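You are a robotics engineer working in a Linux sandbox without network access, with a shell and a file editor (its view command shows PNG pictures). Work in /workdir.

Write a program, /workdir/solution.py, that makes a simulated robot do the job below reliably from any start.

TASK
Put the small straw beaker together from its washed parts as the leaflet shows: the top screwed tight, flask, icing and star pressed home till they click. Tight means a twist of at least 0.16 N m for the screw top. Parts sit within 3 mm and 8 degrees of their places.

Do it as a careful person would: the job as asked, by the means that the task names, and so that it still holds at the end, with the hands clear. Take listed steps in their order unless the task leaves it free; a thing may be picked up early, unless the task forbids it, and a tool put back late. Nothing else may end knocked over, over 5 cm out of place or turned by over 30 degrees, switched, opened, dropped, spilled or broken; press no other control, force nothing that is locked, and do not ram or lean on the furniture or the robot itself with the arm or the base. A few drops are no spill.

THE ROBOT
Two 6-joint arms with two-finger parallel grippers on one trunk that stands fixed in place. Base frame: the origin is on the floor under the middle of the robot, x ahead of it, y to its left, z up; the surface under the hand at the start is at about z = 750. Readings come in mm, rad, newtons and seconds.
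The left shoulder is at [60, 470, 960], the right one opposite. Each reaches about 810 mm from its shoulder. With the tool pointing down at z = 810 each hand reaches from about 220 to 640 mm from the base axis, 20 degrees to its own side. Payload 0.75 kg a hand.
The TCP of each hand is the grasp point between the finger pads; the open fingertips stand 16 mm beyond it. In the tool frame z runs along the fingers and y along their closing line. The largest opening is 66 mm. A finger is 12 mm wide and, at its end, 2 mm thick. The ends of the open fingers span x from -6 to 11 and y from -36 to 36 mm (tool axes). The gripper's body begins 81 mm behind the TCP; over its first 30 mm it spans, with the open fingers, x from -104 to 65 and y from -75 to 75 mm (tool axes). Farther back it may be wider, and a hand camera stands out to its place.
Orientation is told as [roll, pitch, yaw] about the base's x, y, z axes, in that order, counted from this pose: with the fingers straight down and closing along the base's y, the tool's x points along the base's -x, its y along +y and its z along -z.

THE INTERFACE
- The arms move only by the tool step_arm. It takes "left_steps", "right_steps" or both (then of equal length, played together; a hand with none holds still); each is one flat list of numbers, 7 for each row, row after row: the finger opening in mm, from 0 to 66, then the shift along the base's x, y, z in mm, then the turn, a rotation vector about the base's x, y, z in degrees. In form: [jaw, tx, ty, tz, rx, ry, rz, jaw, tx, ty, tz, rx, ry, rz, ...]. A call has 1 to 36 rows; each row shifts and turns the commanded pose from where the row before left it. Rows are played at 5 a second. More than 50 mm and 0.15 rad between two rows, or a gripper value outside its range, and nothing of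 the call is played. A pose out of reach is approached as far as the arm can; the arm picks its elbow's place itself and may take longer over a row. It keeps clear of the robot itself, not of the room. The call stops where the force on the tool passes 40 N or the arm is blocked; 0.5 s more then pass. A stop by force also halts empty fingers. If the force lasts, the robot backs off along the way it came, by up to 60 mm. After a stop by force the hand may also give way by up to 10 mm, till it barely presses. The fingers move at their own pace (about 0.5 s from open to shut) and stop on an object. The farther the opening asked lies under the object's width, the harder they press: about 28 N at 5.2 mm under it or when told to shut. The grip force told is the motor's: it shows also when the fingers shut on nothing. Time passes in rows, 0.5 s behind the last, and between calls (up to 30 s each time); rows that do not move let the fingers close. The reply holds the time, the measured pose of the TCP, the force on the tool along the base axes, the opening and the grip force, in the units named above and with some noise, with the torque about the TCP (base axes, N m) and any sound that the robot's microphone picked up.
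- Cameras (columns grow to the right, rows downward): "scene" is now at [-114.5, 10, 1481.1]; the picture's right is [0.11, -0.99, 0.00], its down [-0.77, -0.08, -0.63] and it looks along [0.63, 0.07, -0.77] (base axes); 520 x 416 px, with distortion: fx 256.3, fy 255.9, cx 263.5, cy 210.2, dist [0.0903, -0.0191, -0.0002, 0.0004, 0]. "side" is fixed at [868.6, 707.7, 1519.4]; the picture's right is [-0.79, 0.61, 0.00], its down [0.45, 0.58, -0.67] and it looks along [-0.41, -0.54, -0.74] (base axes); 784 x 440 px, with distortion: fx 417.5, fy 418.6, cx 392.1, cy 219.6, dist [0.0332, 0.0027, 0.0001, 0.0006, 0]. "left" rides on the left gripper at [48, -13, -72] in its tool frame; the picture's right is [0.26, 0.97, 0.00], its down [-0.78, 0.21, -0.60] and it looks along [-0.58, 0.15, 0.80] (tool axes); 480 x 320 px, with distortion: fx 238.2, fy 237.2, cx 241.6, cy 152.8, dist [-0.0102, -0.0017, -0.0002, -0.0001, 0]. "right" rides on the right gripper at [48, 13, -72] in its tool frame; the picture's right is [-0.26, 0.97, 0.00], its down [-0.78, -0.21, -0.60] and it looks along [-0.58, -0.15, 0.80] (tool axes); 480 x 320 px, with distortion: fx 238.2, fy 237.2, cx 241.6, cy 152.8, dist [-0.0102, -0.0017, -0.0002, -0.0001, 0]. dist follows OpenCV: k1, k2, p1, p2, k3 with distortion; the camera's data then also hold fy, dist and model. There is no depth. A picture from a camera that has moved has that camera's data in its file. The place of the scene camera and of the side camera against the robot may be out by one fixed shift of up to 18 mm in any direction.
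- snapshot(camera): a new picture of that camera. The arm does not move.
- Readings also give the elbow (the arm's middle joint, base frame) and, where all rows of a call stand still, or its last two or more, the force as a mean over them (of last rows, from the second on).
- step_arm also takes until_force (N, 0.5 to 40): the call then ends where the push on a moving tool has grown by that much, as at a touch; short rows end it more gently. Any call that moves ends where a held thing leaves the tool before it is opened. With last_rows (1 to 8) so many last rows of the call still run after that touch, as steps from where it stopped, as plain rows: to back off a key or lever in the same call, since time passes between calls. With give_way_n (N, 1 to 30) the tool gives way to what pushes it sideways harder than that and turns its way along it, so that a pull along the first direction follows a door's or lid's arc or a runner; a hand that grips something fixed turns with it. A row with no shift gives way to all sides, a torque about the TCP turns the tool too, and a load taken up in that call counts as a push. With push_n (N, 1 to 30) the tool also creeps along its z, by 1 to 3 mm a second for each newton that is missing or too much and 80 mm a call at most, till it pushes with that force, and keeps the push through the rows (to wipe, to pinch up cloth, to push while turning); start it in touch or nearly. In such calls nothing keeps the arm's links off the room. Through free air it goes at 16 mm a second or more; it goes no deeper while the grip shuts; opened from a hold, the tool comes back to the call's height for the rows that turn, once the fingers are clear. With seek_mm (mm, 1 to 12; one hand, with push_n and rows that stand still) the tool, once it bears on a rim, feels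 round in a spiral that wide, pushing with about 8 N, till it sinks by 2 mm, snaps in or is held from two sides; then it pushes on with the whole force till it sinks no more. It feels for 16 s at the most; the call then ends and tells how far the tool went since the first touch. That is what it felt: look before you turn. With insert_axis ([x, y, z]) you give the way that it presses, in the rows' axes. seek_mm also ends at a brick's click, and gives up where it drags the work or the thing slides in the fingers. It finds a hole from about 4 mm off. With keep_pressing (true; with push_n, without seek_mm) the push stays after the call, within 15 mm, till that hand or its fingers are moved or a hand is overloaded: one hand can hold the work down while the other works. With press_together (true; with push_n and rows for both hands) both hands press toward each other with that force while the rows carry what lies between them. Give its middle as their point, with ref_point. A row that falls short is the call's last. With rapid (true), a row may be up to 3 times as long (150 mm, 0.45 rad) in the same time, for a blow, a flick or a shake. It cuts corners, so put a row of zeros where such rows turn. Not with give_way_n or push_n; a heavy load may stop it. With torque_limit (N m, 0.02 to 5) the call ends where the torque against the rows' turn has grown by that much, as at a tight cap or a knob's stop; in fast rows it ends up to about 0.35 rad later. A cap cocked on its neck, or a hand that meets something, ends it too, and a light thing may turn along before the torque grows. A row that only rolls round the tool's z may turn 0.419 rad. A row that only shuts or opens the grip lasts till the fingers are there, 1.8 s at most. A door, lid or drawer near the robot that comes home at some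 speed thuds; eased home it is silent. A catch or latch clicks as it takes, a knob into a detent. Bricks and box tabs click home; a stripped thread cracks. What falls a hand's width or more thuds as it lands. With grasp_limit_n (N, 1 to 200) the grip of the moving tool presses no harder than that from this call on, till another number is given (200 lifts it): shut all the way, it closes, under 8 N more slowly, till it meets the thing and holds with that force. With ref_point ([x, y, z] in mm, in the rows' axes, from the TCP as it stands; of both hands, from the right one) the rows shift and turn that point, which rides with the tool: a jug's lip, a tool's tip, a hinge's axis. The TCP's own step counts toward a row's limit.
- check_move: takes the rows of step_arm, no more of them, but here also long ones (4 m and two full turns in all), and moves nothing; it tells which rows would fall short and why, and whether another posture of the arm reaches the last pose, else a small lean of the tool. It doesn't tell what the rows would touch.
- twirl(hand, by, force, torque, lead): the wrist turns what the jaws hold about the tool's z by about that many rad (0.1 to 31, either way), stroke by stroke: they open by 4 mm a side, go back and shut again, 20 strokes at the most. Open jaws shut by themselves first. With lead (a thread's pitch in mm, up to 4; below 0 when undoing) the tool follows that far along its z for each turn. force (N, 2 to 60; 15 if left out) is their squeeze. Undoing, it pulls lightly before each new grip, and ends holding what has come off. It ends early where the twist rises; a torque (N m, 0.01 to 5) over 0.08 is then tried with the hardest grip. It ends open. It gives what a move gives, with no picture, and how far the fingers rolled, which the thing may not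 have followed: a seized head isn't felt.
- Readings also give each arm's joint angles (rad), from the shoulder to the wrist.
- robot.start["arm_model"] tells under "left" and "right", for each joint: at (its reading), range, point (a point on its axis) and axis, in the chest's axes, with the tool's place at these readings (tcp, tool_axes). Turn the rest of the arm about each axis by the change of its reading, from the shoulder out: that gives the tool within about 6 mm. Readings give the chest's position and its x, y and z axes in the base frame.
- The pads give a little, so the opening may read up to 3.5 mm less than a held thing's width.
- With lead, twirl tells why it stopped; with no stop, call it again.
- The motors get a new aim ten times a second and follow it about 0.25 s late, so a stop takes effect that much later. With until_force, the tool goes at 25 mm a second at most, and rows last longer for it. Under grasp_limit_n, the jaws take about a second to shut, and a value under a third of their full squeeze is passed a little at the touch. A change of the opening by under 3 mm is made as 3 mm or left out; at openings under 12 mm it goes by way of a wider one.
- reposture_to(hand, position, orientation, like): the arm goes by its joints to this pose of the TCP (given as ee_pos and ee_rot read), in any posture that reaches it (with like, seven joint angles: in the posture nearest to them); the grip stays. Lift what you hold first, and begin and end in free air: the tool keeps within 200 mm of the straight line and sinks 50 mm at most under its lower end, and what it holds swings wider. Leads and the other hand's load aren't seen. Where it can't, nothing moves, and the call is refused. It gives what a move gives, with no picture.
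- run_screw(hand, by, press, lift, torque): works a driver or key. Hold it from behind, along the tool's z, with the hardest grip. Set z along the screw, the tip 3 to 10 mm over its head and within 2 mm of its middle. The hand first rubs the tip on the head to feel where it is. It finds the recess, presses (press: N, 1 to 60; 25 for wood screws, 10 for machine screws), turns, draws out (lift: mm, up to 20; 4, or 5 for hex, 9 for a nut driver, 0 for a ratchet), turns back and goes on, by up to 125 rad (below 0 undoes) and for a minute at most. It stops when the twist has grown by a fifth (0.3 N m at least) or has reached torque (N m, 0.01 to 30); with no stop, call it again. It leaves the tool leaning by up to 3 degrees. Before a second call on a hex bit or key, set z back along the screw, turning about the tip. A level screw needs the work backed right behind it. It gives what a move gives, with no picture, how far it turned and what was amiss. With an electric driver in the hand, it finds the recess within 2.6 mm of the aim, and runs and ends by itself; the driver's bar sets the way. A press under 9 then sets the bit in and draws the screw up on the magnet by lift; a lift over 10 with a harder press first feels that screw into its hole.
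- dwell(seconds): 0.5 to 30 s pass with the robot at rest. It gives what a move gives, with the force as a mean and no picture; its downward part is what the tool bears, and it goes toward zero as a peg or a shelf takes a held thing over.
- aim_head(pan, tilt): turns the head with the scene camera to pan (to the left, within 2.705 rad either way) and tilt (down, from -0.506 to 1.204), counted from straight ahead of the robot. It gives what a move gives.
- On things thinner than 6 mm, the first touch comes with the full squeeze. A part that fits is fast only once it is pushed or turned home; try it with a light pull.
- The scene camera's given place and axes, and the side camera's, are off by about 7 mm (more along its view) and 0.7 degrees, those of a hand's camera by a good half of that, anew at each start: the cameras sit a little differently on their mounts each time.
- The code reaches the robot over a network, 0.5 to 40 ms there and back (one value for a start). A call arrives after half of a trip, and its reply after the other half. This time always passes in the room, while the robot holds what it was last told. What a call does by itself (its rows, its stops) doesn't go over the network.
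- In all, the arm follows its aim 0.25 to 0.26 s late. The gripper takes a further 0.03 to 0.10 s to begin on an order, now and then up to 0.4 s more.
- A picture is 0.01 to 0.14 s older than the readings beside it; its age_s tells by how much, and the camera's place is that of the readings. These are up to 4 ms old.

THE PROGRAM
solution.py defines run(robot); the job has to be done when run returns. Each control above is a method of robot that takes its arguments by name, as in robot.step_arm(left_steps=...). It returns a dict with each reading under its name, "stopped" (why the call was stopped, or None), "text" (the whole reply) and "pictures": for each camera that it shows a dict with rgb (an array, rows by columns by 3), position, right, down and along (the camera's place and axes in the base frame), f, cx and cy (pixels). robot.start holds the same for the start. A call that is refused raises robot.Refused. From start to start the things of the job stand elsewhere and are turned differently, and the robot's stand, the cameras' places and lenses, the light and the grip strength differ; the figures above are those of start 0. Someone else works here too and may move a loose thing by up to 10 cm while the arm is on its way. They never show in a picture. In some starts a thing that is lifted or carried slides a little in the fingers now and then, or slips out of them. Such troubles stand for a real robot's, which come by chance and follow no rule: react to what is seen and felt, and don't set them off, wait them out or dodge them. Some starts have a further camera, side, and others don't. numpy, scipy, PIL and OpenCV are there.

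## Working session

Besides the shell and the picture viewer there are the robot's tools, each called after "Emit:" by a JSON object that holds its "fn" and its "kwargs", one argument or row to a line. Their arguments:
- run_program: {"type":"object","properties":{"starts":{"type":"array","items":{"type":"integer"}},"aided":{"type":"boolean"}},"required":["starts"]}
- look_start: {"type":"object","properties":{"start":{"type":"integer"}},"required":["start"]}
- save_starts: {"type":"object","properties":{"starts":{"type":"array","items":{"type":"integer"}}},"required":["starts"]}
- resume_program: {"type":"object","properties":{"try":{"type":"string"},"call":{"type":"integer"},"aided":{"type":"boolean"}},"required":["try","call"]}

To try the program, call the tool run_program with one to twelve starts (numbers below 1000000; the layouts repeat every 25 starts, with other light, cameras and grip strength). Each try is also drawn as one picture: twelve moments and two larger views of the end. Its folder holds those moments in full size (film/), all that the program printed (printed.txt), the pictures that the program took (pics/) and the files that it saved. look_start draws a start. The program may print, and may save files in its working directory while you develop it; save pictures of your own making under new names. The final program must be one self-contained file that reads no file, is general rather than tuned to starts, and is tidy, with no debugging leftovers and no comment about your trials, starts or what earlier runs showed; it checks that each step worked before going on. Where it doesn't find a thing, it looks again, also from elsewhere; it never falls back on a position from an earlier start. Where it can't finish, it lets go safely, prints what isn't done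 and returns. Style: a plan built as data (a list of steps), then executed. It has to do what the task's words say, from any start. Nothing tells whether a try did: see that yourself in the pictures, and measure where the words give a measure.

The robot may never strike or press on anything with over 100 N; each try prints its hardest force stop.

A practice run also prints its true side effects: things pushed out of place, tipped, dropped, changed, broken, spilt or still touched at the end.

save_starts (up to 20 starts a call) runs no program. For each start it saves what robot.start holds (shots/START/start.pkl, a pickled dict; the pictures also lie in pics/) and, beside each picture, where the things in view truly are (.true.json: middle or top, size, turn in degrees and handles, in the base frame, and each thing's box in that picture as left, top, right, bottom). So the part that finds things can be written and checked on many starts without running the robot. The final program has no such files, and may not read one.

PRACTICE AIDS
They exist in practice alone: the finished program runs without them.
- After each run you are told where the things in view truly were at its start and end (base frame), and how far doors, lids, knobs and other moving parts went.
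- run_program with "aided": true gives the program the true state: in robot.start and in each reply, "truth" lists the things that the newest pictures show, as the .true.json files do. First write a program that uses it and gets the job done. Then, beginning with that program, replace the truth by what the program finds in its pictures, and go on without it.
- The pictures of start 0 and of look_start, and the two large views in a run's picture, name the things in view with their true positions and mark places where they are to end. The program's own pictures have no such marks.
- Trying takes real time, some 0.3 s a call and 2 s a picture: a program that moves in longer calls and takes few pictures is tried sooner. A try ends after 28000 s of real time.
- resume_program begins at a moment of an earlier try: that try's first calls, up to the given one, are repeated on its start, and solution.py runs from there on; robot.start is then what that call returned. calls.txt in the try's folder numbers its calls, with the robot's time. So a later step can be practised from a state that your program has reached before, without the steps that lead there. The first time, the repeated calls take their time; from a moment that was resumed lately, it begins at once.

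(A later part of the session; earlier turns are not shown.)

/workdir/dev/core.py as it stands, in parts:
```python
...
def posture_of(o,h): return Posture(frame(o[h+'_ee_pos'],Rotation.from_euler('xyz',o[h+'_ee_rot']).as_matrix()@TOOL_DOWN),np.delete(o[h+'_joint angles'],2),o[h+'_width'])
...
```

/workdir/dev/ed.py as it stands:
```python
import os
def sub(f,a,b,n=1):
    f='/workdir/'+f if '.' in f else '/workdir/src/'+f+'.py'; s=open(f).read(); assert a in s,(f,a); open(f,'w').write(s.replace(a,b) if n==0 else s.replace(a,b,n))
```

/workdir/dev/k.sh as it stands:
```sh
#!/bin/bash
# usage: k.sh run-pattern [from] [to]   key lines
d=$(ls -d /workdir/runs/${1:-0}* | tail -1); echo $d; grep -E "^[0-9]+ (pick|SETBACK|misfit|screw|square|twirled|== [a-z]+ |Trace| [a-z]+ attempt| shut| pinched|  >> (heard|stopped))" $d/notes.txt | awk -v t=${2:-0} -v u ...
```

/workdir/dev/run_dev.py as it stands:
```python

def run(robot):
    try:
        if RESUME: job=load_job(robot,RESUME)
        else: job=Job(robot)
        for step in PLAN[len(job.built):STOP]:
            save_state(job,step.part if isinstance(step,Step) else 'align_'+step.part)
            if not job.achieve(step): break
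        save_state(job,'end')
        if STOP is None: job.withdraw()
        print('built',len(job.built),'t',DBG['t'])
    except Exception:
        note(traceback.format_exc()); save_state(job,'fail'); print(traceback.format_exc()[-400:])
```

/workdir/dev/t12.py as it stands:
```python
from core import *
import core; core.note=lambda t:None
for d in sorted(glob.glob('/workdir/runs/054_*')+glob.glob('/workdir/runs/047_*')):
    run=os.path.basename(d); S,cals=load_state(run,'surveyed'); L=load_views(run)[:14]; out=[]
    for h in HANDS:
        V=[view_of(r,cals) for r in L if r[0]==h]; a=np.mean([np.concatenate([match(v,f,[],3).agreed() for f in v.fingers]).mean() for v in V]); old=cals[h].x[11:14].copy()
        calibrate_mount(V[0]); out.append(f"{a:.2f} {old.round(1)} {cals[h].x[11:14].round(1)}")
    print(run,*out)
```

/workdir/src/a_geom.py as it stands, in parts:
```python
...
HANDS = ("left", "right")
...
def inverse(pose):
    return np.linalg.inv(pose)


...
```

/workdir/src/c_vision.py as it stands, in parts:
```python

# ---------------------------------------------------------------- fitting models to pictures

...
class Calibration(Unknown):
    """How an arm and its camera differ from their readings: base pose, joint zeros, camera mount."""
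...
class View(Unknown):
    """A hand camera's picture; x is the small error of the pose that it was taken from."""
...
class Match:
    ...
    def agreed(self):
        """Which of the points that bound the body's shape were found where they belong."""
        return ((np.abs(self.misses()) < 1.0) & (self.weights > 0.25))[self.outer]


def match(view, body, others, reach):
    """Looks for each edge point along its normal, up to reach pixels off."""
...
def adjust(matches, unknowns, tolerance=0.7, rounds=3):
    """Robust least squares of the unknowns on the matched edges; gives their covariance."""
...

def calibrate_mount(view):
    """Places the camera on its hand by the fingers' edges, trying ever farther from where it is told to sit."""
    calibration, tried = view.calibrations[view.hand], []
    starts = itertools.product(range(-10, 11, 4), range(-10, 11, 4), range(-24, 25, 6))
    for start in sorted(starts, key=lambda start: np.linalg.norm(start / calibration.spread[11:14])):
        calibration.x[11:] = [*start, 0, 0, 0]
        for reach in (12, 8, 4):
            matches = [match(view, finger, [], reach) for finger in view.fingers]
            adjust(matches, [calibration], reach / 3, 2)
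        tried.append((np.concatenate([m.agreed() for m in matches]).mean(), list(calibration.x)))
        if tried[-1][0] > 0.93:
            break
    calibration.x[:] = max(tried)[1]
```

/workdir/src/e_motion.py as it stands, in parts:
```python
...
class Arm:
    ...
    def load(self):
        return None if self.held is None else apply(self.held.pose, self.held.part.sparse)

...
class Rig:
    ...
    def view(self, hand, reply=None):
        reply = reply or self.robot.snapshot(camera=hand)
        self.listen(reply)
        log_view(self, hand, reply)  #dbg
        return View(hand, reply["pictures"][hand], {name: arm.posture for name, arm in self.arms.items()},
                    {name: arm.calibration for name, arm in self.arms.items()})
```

View /workdir/view/a.png

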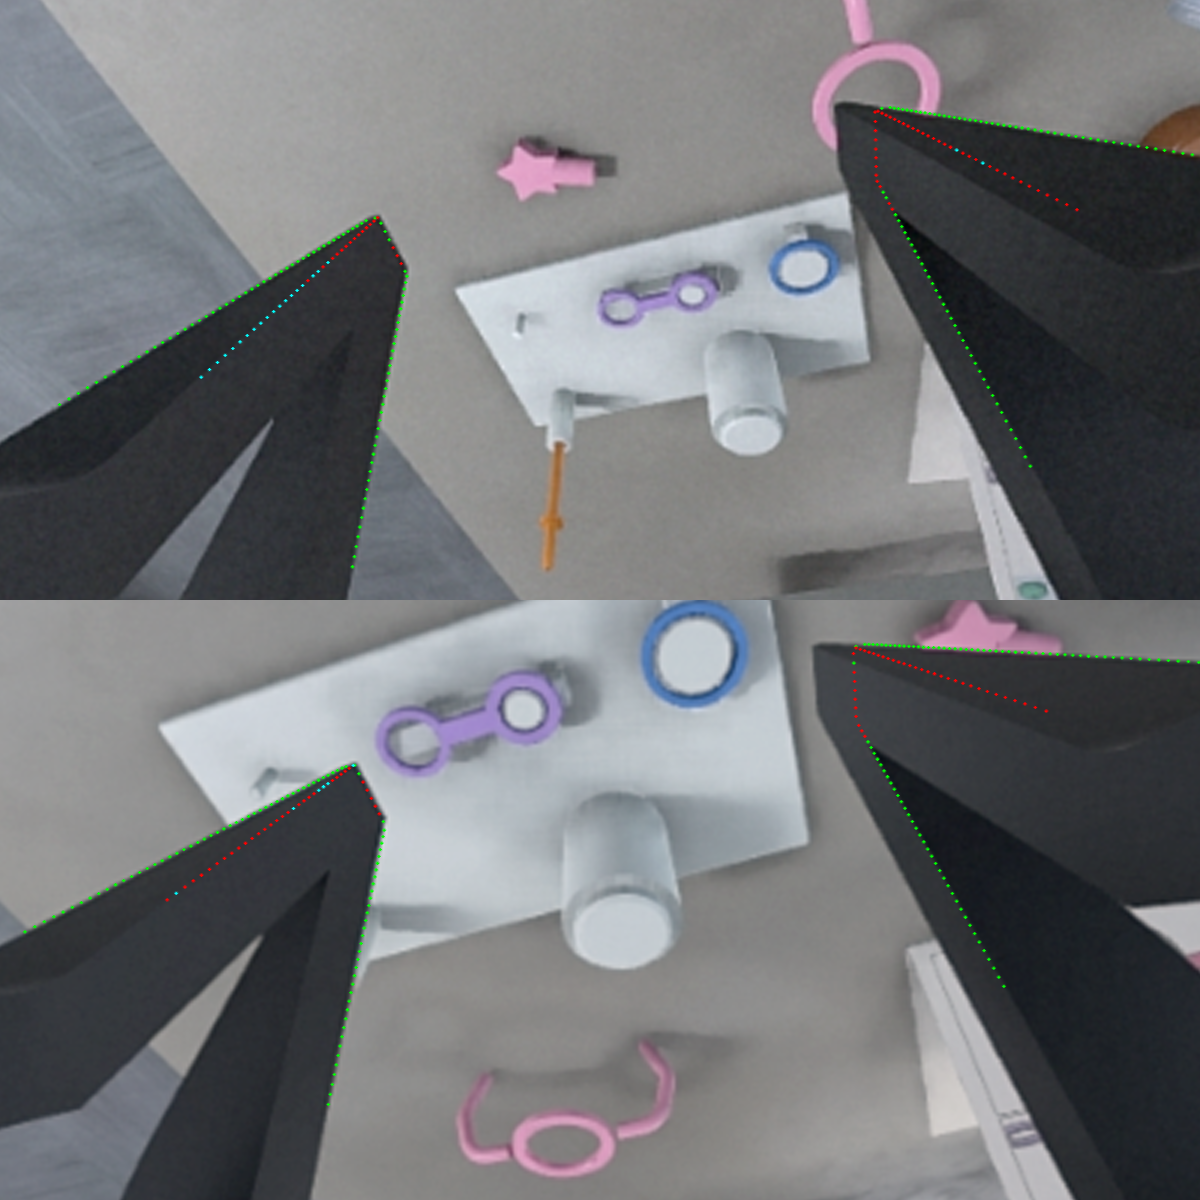

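```bash
cd /workdir/dev; cat > e1.py <<'EOF'
from ed import sub
s=open('/workdir/src/c_vision.py').read(); a=s.index('def calibrate_mount')
s=s[:a]+'''def calibrate_mount(view):
    """Places the camera on its hand where the fingers' outlines lie on the strongest edges of the picture."""
    calibration, tried = view.calibrations[view.hand], []
    for start in itertools.product(range(-6, 7, 4), range(-6, 7, 4), range(-18, 19, 6)):
        calibration.x[11:] = [*start, 0, 0, 0]
        for reach in (12, 8, 4, 2):
            matches = [match(view, finger, [], reach) for finger in view.fingers]
            adjust(matches, [calibration], reach / 3, 2)
        tried.append((np.concatenate([m.agreed() * m.weights[m.outer] for m in matches]).mean(), list(calibration.x)))
    calibration.x[:] = max(tried)[1]
    return tried  #dbg
'''
open('/workdir/src/c_vision.py','w').write(s)
EOF
python e1.py; cat > t11.py <<'EOF'
from core import *
import core,time,sys; core.note=lambda t:None
for f in sorted(glob.glob('/workdir/shots/*/start.pkl'))[int(sys.argv[1])::2]:
    o=pickle.load(open(f,'rb')); cals={h:Calibration(h) for h in HANDS}
    for h in HANDS:
        v=View(h,o['pictures'][h],{k:posture_of(o,k) for k in HANDS},cals); cals[h].told_mount=inverse(v.postures[h].pose)@v.told
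        t=time.time(); T=calibrate_mount(v); b=max(T); same=[np.linalg.norm(np.subtract(x,b[1])[11:14])<1.5 for _,x in T]
        print(f.split('/')[-2],h,round(b[0]-max(m for (m,_),s in zip(T,same) if not s),2),round(b[0],2),sum(same),cals[h].x[11:14].round(1),np.degrees(cals[h].x[14:]).round(1),round(time.time()-t,1),flush=True)
EOF
timeout 570 python t11.py 0 > /tmp/a.txt & timeout 570 python t11.py 1 > /tmp/b.txt; wait; cat /tmp/a.txt /tmp/b.txt | wc -l;  cat /tmp/a.txt /tmp/b.txt | sort -k3,3n | head -8; echo; cat /tmp/a.txt /tmp/b.txt | sort -k4,4n | head -4; echo;  cat /tmp/a.txt /tmp/b.txt | sort -k5,5n | head -6
```

```text
90
313 right 0.05 0.9 12 [ 3.1  0.2 -4.1] [-0.3  0.1  0.2] 9.5
314 left 0.05 0.84 13 [-4.1 -3.  -6.8] [ 0.1 -0.1 -0.2] 9.8
300 left 0.06 0.86 9 [5.5 2.  1.5] [-0.   0.4  0.3] 9.4
311 right 0.06 0.91 6 [ 2.2 -1.1  2.3] [-0.2  0.1  0.5] 9.7
22 left 0.07 0.91 10 [ 1.7  2.8 -1.1] [ 0.   0.1 -0.2] 9.8
308 left 0.07 0.87 12 [-0.8  2.2 -1. ] [ 0.3  0.2 -0.1] 9.9
311 left 0.07 0.9 8 [-3.7  0.5 -0.7] [0.2 0.1 0.1] 9.5
312 right 0.07 0.94 15 [ 2.5 -2.3 -2.8] [-0.   0.1 -0.4] 9.8

301 left 0.09 0.83 16 [-3.6 -1.2  0.2] [-0.1  0.2  0.2] 9.7
314 left 0.05 0.84 13 [-4.1 -3.  -6.8] [ 0.1 -0.1 -0.2] 9.8
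300 left 0.06 0.86 9 [5.5 2.  1.5] [-0.   0.4  0.3] 9.4
312 left 0.09 0.86 24 [ 0.8  0.2 -1.3] [-0.1  0.  -0.4] 9.8

314 right 0.09 0.9 2 [0.  8.8 2.8] [ 0.3 -0.1  0.5] 9.7
17 left 0.1 0.91 3 [ 0.1 -0.5 10.7] [-0.2 -0.1  0.3] 9.5
13 right 0.2 0.9 4 [-2.4 -1.5 15.6] [ 0.4  0.7 -0. ] 9.3
305 right 0.23 0.88 4 [ 3.4 -0.5 17.1] [ 0.2  0.1 -0.2] 9.4
16 right 0.08 0.92 5 [-0.7 -0.5  7.7] [-0.4 -0.2 -0. ] 9.7
22 right 0.11 0.94 5 [ 1.7 -3.1  6.5] [ 0.   0.3 -0. ] 9.7
```

```bash
cd /workdir/dev; sed -i 's/m.agreed() \* m.weights\[m.outer\] for m/m.agreed() * m.weights[m.outer] ** 3 for m/' ../src/c_vision.py; sed -i "s#sorted(glob.glob('/workdir/runs/054_\*')+glob.glob('/workdir/runs/047_\*'))#sorted(glob.glob('/workdir/runs/054_*')+glob.glob('/workdir/runs/047_*'))[int(sys.argv[1])::2]#; s/^import core;/import core,sys;/" t12.py; timeout 500 python t12.py 0 > /tmp/c.txt & timeout 500 python t12.py 1 > /tmp/d.txt; wait; cat /tmp/c.txt /tmp/d.txt | sort
```

```text
047_start210 0.99 [-0.8 -0.6 -1.9] [-0.9 -0.6 -1.8] 0.98 [2.7 5.8 2. ] [2.5 5.7 2. ]
047_start212 0.99 [0.2 0.1 3.4] [0.3 0.2 3.4] 0.95 [-1.1  2.7  2.5] [-0.9  2.6  2.6]
047_start213 0.98 [ 5.  -2.6 -1.1] [ 4.9 -2.7 -1.1] 0.96 [-1.1 -3.1 -1.6] [-1.  -2.9 -1.5]
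047_start214 0.99 [ 2.  -1.4  1.1] [ 2.  -1.3  1.1] 0.98 [ 0.7  0.7 -8.8] [ 1.   0.9 -8.6]
047_start215 0.98 [-1.7  1.6 -0.9] [-1.7  1.6 -0.9] 0.96 [5.5 0.1 7.5] [5.1 0.3 7.4]
047_start216 0.96 [1.3 0.3 2. ] [1.2 0.3 2. ] 0.92 [-0.4 -3.7 -6.4] [-0.3 -3.5 -6.3]
047_start217 1.00 [ 0.5 -3.7  6.4] [ 0.6 -3.6  6.4] 0.99 [ 5.1 -0.6  0.8] [ 5.  -0.5  0.9]
047_start219 0.98 [-1.9 -0.3  1.8] [-1.9 -0.4  1.8] 0.97 [-2.5  1.7 -3.8] [-2.7  1.8 -3.8]
054_start218 0.99 [-1.2  4.1  1.2] [-1.2  4.1  1.2] 0.99 [ 3.2 -0.9  4.5] [ 2.9 -0.7  4.4]
054_start220 0.52 [2.9 4.4 3.2] [ 4.   4.1 11.7] 0.95 [ 6.5 -1.5  7.3] [ 5.9 -1.2  7.2]
054_start221 0.98 [ 0.9 -0.2 -4.6] [ 0.9 -0.1 -4.6] 0.97 [-2.2  1.5  3.3] [-1.8  1.4  3.3]
054_start222 0.99 [-0.6 -0.8  5.9] [-0.7 -0.7  5.9] 0.98 [-2.8 -2.   0.6] [-2.6 -1.7  0.6]
054_start224 0.99 [-0.  -1.8  6.4] [-0.1 -1.8  6.5] 0.99 [-1.2 -2.9 -3.1] [-1.3 -2.6 -3.1]
054_start225 0.99 [ 0.3  2.4 10.2] [ 0.   2.3 10.3] 0.98 [-1.2 -4.4  1. ] [-1.4 -4.   1. ]
054_start226 0.99 [2.3 2.1 4.5] [2.  2.  4.5] 0.98 [2.2 0.9 2.3] [1.7 1.1 2.2]
054_start227 0.96 [ 2.8 -1.7  4.8] [ 2.7 -1.7  4.9] 0.97 [ 1.  -1.5 -1.4] [ 0.8 -1.1 -1.5]
054_start228 0.97 [1.7 0.9 3.5] [1.8 0.9 3.6] 0.97 [0.7 0.5 3.3] [0.7 0.5 3.3]
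054_start229 0.96 [-2.1  3.1 -3.6] [-1.7  3.2 -3.6] 0.91 [ 5.  -3.4  2.7] [ 4.8 -3.3  2.6]
054_start230 0.95 [ 2.7 -1.5 -4.9] [ 2.6 -1.6 -4.8] 0.91 [-3.3 -2.7  0.7] [-3.4 -2.4  0.7]
054_start239 1.00 [-2.  -1.3 -1.3] [-1.9 -1.3 -1.3] 0.98 [ 1.   3.2 10. ] [ 1.   3.3 10. ]
```

```bash
cd /workdir; for s in 218 225 228 229 239 222; do dev/k.sh 054_start$s | grep -B1 -E "SETBACK" | grep -v "^--" | cut -c1-520; echo; done
```

```text
455 == sieve call 350 real 668 | 455 pick sieve left cost 0.8 lean 10 open 65 | 505 pick sieve left cost 0.8 lean 10 open 65 | 562 pick sieve left cost 0.8 lean 10 open 65 | 617 pick sieve left cost 0.8 lean 10 open 65
630 SETBACK sieve: the sieve is not found where it was seen
633 SETBACK sieve: no hand can take the sieve to its place | 671 pick sieve left cost 0.8 lean 10 open 65 | shut 39.6 | sieve attempt 0: 77.8 of 82.2 left; [-0.2 -0.4 0. ] | hop attempt 0: 56.7 | hop attempt 1: 56.3 | hop attempt 2: 53.3 | hop attempt 3: 51.8 | misfit sieve [51.5 2.5 0.6 0. ] support 0.08
773 SETBACK sieve: the beaker has been moved | misfit sieve [-0.6 1.3 0.7 0. ] closer look 0.47
1255 == icing call 931 real 2242 | 1255 pick icing left cost 5.1 lean 10 open 66.0 | shut 49.9 | >> heard: thud | >> the held thing left the tool
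1287 SETBACK icing: the left arm was stopped: the held thing left the tool | 1295 pick icing left cost 3.6 lean 0 open 66.0 | shut 49.9 | icing attempt 0: 21.0 of 25.0 left; [ 1. -0.6 0. ] | hop attempt 0: 2.7 | >> heard: snap | misfit icing [-0. 0.7 0.6 0. ] support 0.93

234 == band call 193 real 398 | 234 pick band left cost 0.9 lean 10 open 27
321 SETBACK band: the band is not found where it was seen | 333 pick band left cost 0.9 lean 10 open 27 | shut 2.9 | band attempt 0: 2.7 of 7.7 left; [-0.2 0.1 0. ] | misfit band [1.8 1.1 0.7 0. ] support 0.74
465 == sieve call 376 real 628 | 465 pick sieve left cost 0.7 lean 10 open 65
468 SETBACK sieve: the left arm is at the end of its reach | 470 pick sieve left cost 0.7 lean 10 open 65 | shut 40.0 | sieve attempt 0: 78.1 of 82.2 left; [-0.2 -0.6 0. ] | hop attempt 0: 0.0 | misfit sieve [-0.7 1.1 1. 0. ] support 0.88

203 == band call 137 real 382 | 203 pick band left cost 0.7 lean 0 open 27 | shut 0.0
219 SETBACK band: the fingers missed | 226 pick band left cost 0.7 lean 0 open 27 | 229 pick band left cost 0.7 lean 0 open 27 | shut 2.8 | band attempt 0: 4.2 of 7.7 left; [ 0.4 -0.2 0. ] | misfit band [-0.4 0.5 0.9 0. ] support 0.84
1312 == star call 930 real 2895 | 1312 pick star right cost 6.9 lean 70 open 64 | shut 38.5 | star attempt 0: 19.4 of 20.0 left; [ 1.3 -1.3 0. ] | star attempt 1: 16.3 of 20.0 left; [ 1.3 -0.5 0. ] | hop attempt 0: 1.4 | >> heard: snap | misfit star [-1. 1.1 1.7 0.4] support 0.92 | misfit line loop [-0.4] collar -167.7/150.0 loop -172.4/-172.0 star -172.0/-173.0 | misfit line collar [-37.2 -38. ] collar -29.8/150.0 loop -172.6/-172.0 star -171.7/-173.0 | 1447 pick swing collar left cost 1.6 lean -30 spin 180 at -29
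1493 SETBACK collar: the collar is out of line | misfit line collar [-22.3 -22.6] collar 165.3/165.0 loop -172.4/-172.0 star -172.1/-173.0 | 1505 pick swing collar left cost 1.6 lean -30 spin 0 at -29 61.6 | shut 7.3 | misfit line collar [-10. -10.6] collar 177.5/178.0 loop -172.5/-172.0 star -171.9/-173.0
1546 SETBACK collar: the collar is out of line | misfit line collar [-10. -10.6] collar -2.5/178.0 loop -172.5/-172.0 star -171.9/-173.0 | 1557 pick swing collar left cost 1.5 lean -30 spin 180 at -29 -61.6 | shut 7.3 | misfit line collar [ 0. -0.6] collar -172.3/-172.0 loop -172.3/-172.0 star -171.7/-173.0

491 == top call 415 real 657 | 491 pick top left cost 1.1 lean 10 open 66.0 | shut 53.8 | top attempt 0: 13.7 of 17.2 left; [0.3 0.2 0. ] | hop attempt 0: 1.4 | misfit top [5.8 0.4 1.1 0. ] support 0.77 | 553 screw right holder cost 5.9 z [-0.17 -0.93 -0.34] open 66.0 | shut 50.3 | twirled None | >> stopped: the twist at the wrist rose to the torque asked for | twirled the twist at the wrist rose to the torque asked for | misfit top [2.8 0.8 0.9 0. ] support 0.88 | misfit top [2.9 0.9 0.4 0. ] closer look 0.80
734 SETBACK top: the top is not home | 737 screw left holder cost 6.1 z [-0.18 0.92 -0.34] open 66.0 | shut 50.2 | twirled None | >> stopped: the twist at the wrist rose to the torque asked for | twirled the twist at the wrist rose to the torque asked for | misfit top [-0.7 0.3 0.8 0. ] support 0.83

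106 == flask call 63 real 263 | 106 pick flask left cost 3.1 lean -30 open 66.0 | shut 50.7
177 SETBACK flask: the flask could not be made out in the fingers | 184 pick flask left cost 0.9 lean 0 open 66.0 | 197 pick flask left cost 0.9 lean 0 open 66.0 | shut 50.3 | flask attempt 0: 26.3 of 30.3 left; [-0.8 1.3 0. ] | hop attempt 0: 6.0 | hop attempt 1: 6.3 | hop attempt 2: 6.0 | hop attempt 3: 5.9 | >> heard: snap | misfit flask [2. 0.9 0.6 0. ] support 0.63 | misfit flask [0.4 0.4 0.6 0. ] closer look 0.74
393 == collar call 302 real 594 | 393 pick collar right cost 1.3 lean 10 open 66.0 | shut 54.7 | collar attempt 0: 20.0 of 23.5 left; [ 0. -0.1 0. ] | hop attempt 0: 18.0 | hop attempt 1: 19.4 | hop attempt 2: 19.0 | hop attempt 3: 19.1 | misfit collar [17.6 2.1 1.8 0. ] support 0.06
514 SETBACK collar: the beaker has been moved | misfit collar [1.8 0.4 0.8 0. ] closer look 0.94

40 == surveyed call 26 real 204 | 40 pick boot left cost 7.4 lean 10 open 32 | shut 6.8 | misfit boot [-0.2 0. 0.2 0. ] support 0.19 | misfit boot [-0. 0. 0.1 0. ] closer look 0.27
128 SETBACK boot: the boot is not seen on the beaker | 136 pick boot right cost 7.0 lean 0 open 32 | shut 7.0 | misfit boot [0.8 0. 0.6 0. ] support 0.75
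384 == sieve call 302 real 591 | 384 pick sieve left cost 1.1 lean 20 open 65 | shut 40.0 | sieve attempt 0: 76.7 of 82.2 left; [-0.4 -0.1 0. ] | hop attempt 0: 54.5 | hop attempt 1: 52.6 | hop attempt 2: 52.5 | hop attempt 3: 51.7 | misfit sieve [51.2 1.6 1. 0. ] support 0.10
507 SETBACK sieve: the beaker has been moved | misfit sieve [-0.7 0.7 0.7 0. ] closer look 0.53
```

```bash
cd /workdir; ls; wc -l src/*.py; ls runs | tail -5; cat dev/build.py
```

```text
dev
pics
runs
shots
solution.py
src
start0
view
   190 src/a_geom.py
   170 src/b_parts.py
   335 src/c_vision.py
   239 src/d_find.py
   357 src/e_motion.py
   129 src/f_grasp.py
   949 src/g_job.py
  2369 total
054_start227
054_start228
054_start229
054_start230
054_start239
import sys,glob,re
src=''.join(open(f).read() for f in sorted(glob.glob('/workdir/src/*.py')))
if sys.argv[1:2]==['final']:
    src=''.join(l for l in src.splitlines(True) if '#dbg' not in l)
else:
    stop=sys.argv[1] if len(sys.argv)>1 else 'None'; res=repr('/workdir/runs/'+sys.argv[2]) if len(sys.argv)>2 and sys.argv[2]!='-' else 'None'
    src+=open('/workdir/dev/hooks.py').read()+f'STOP={stop}\nRESUME={res}\n'+open('/workdir/dev/run_dev.py').read()
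    if len(sys.argv)>3: src+=open(sys.argv[3]).read()
open('/workdir/solution.py','w').write(src); compile(src,'s','exec'); print(len(src.splitlines()),'lines')
if len(sys.argv)>2 and sys.argv[2]!='-':
    import pickle; print('resume at call',pickle.load(open('/workdir/runs/'+sys.argv[2],'rb')).get('calls'))
```

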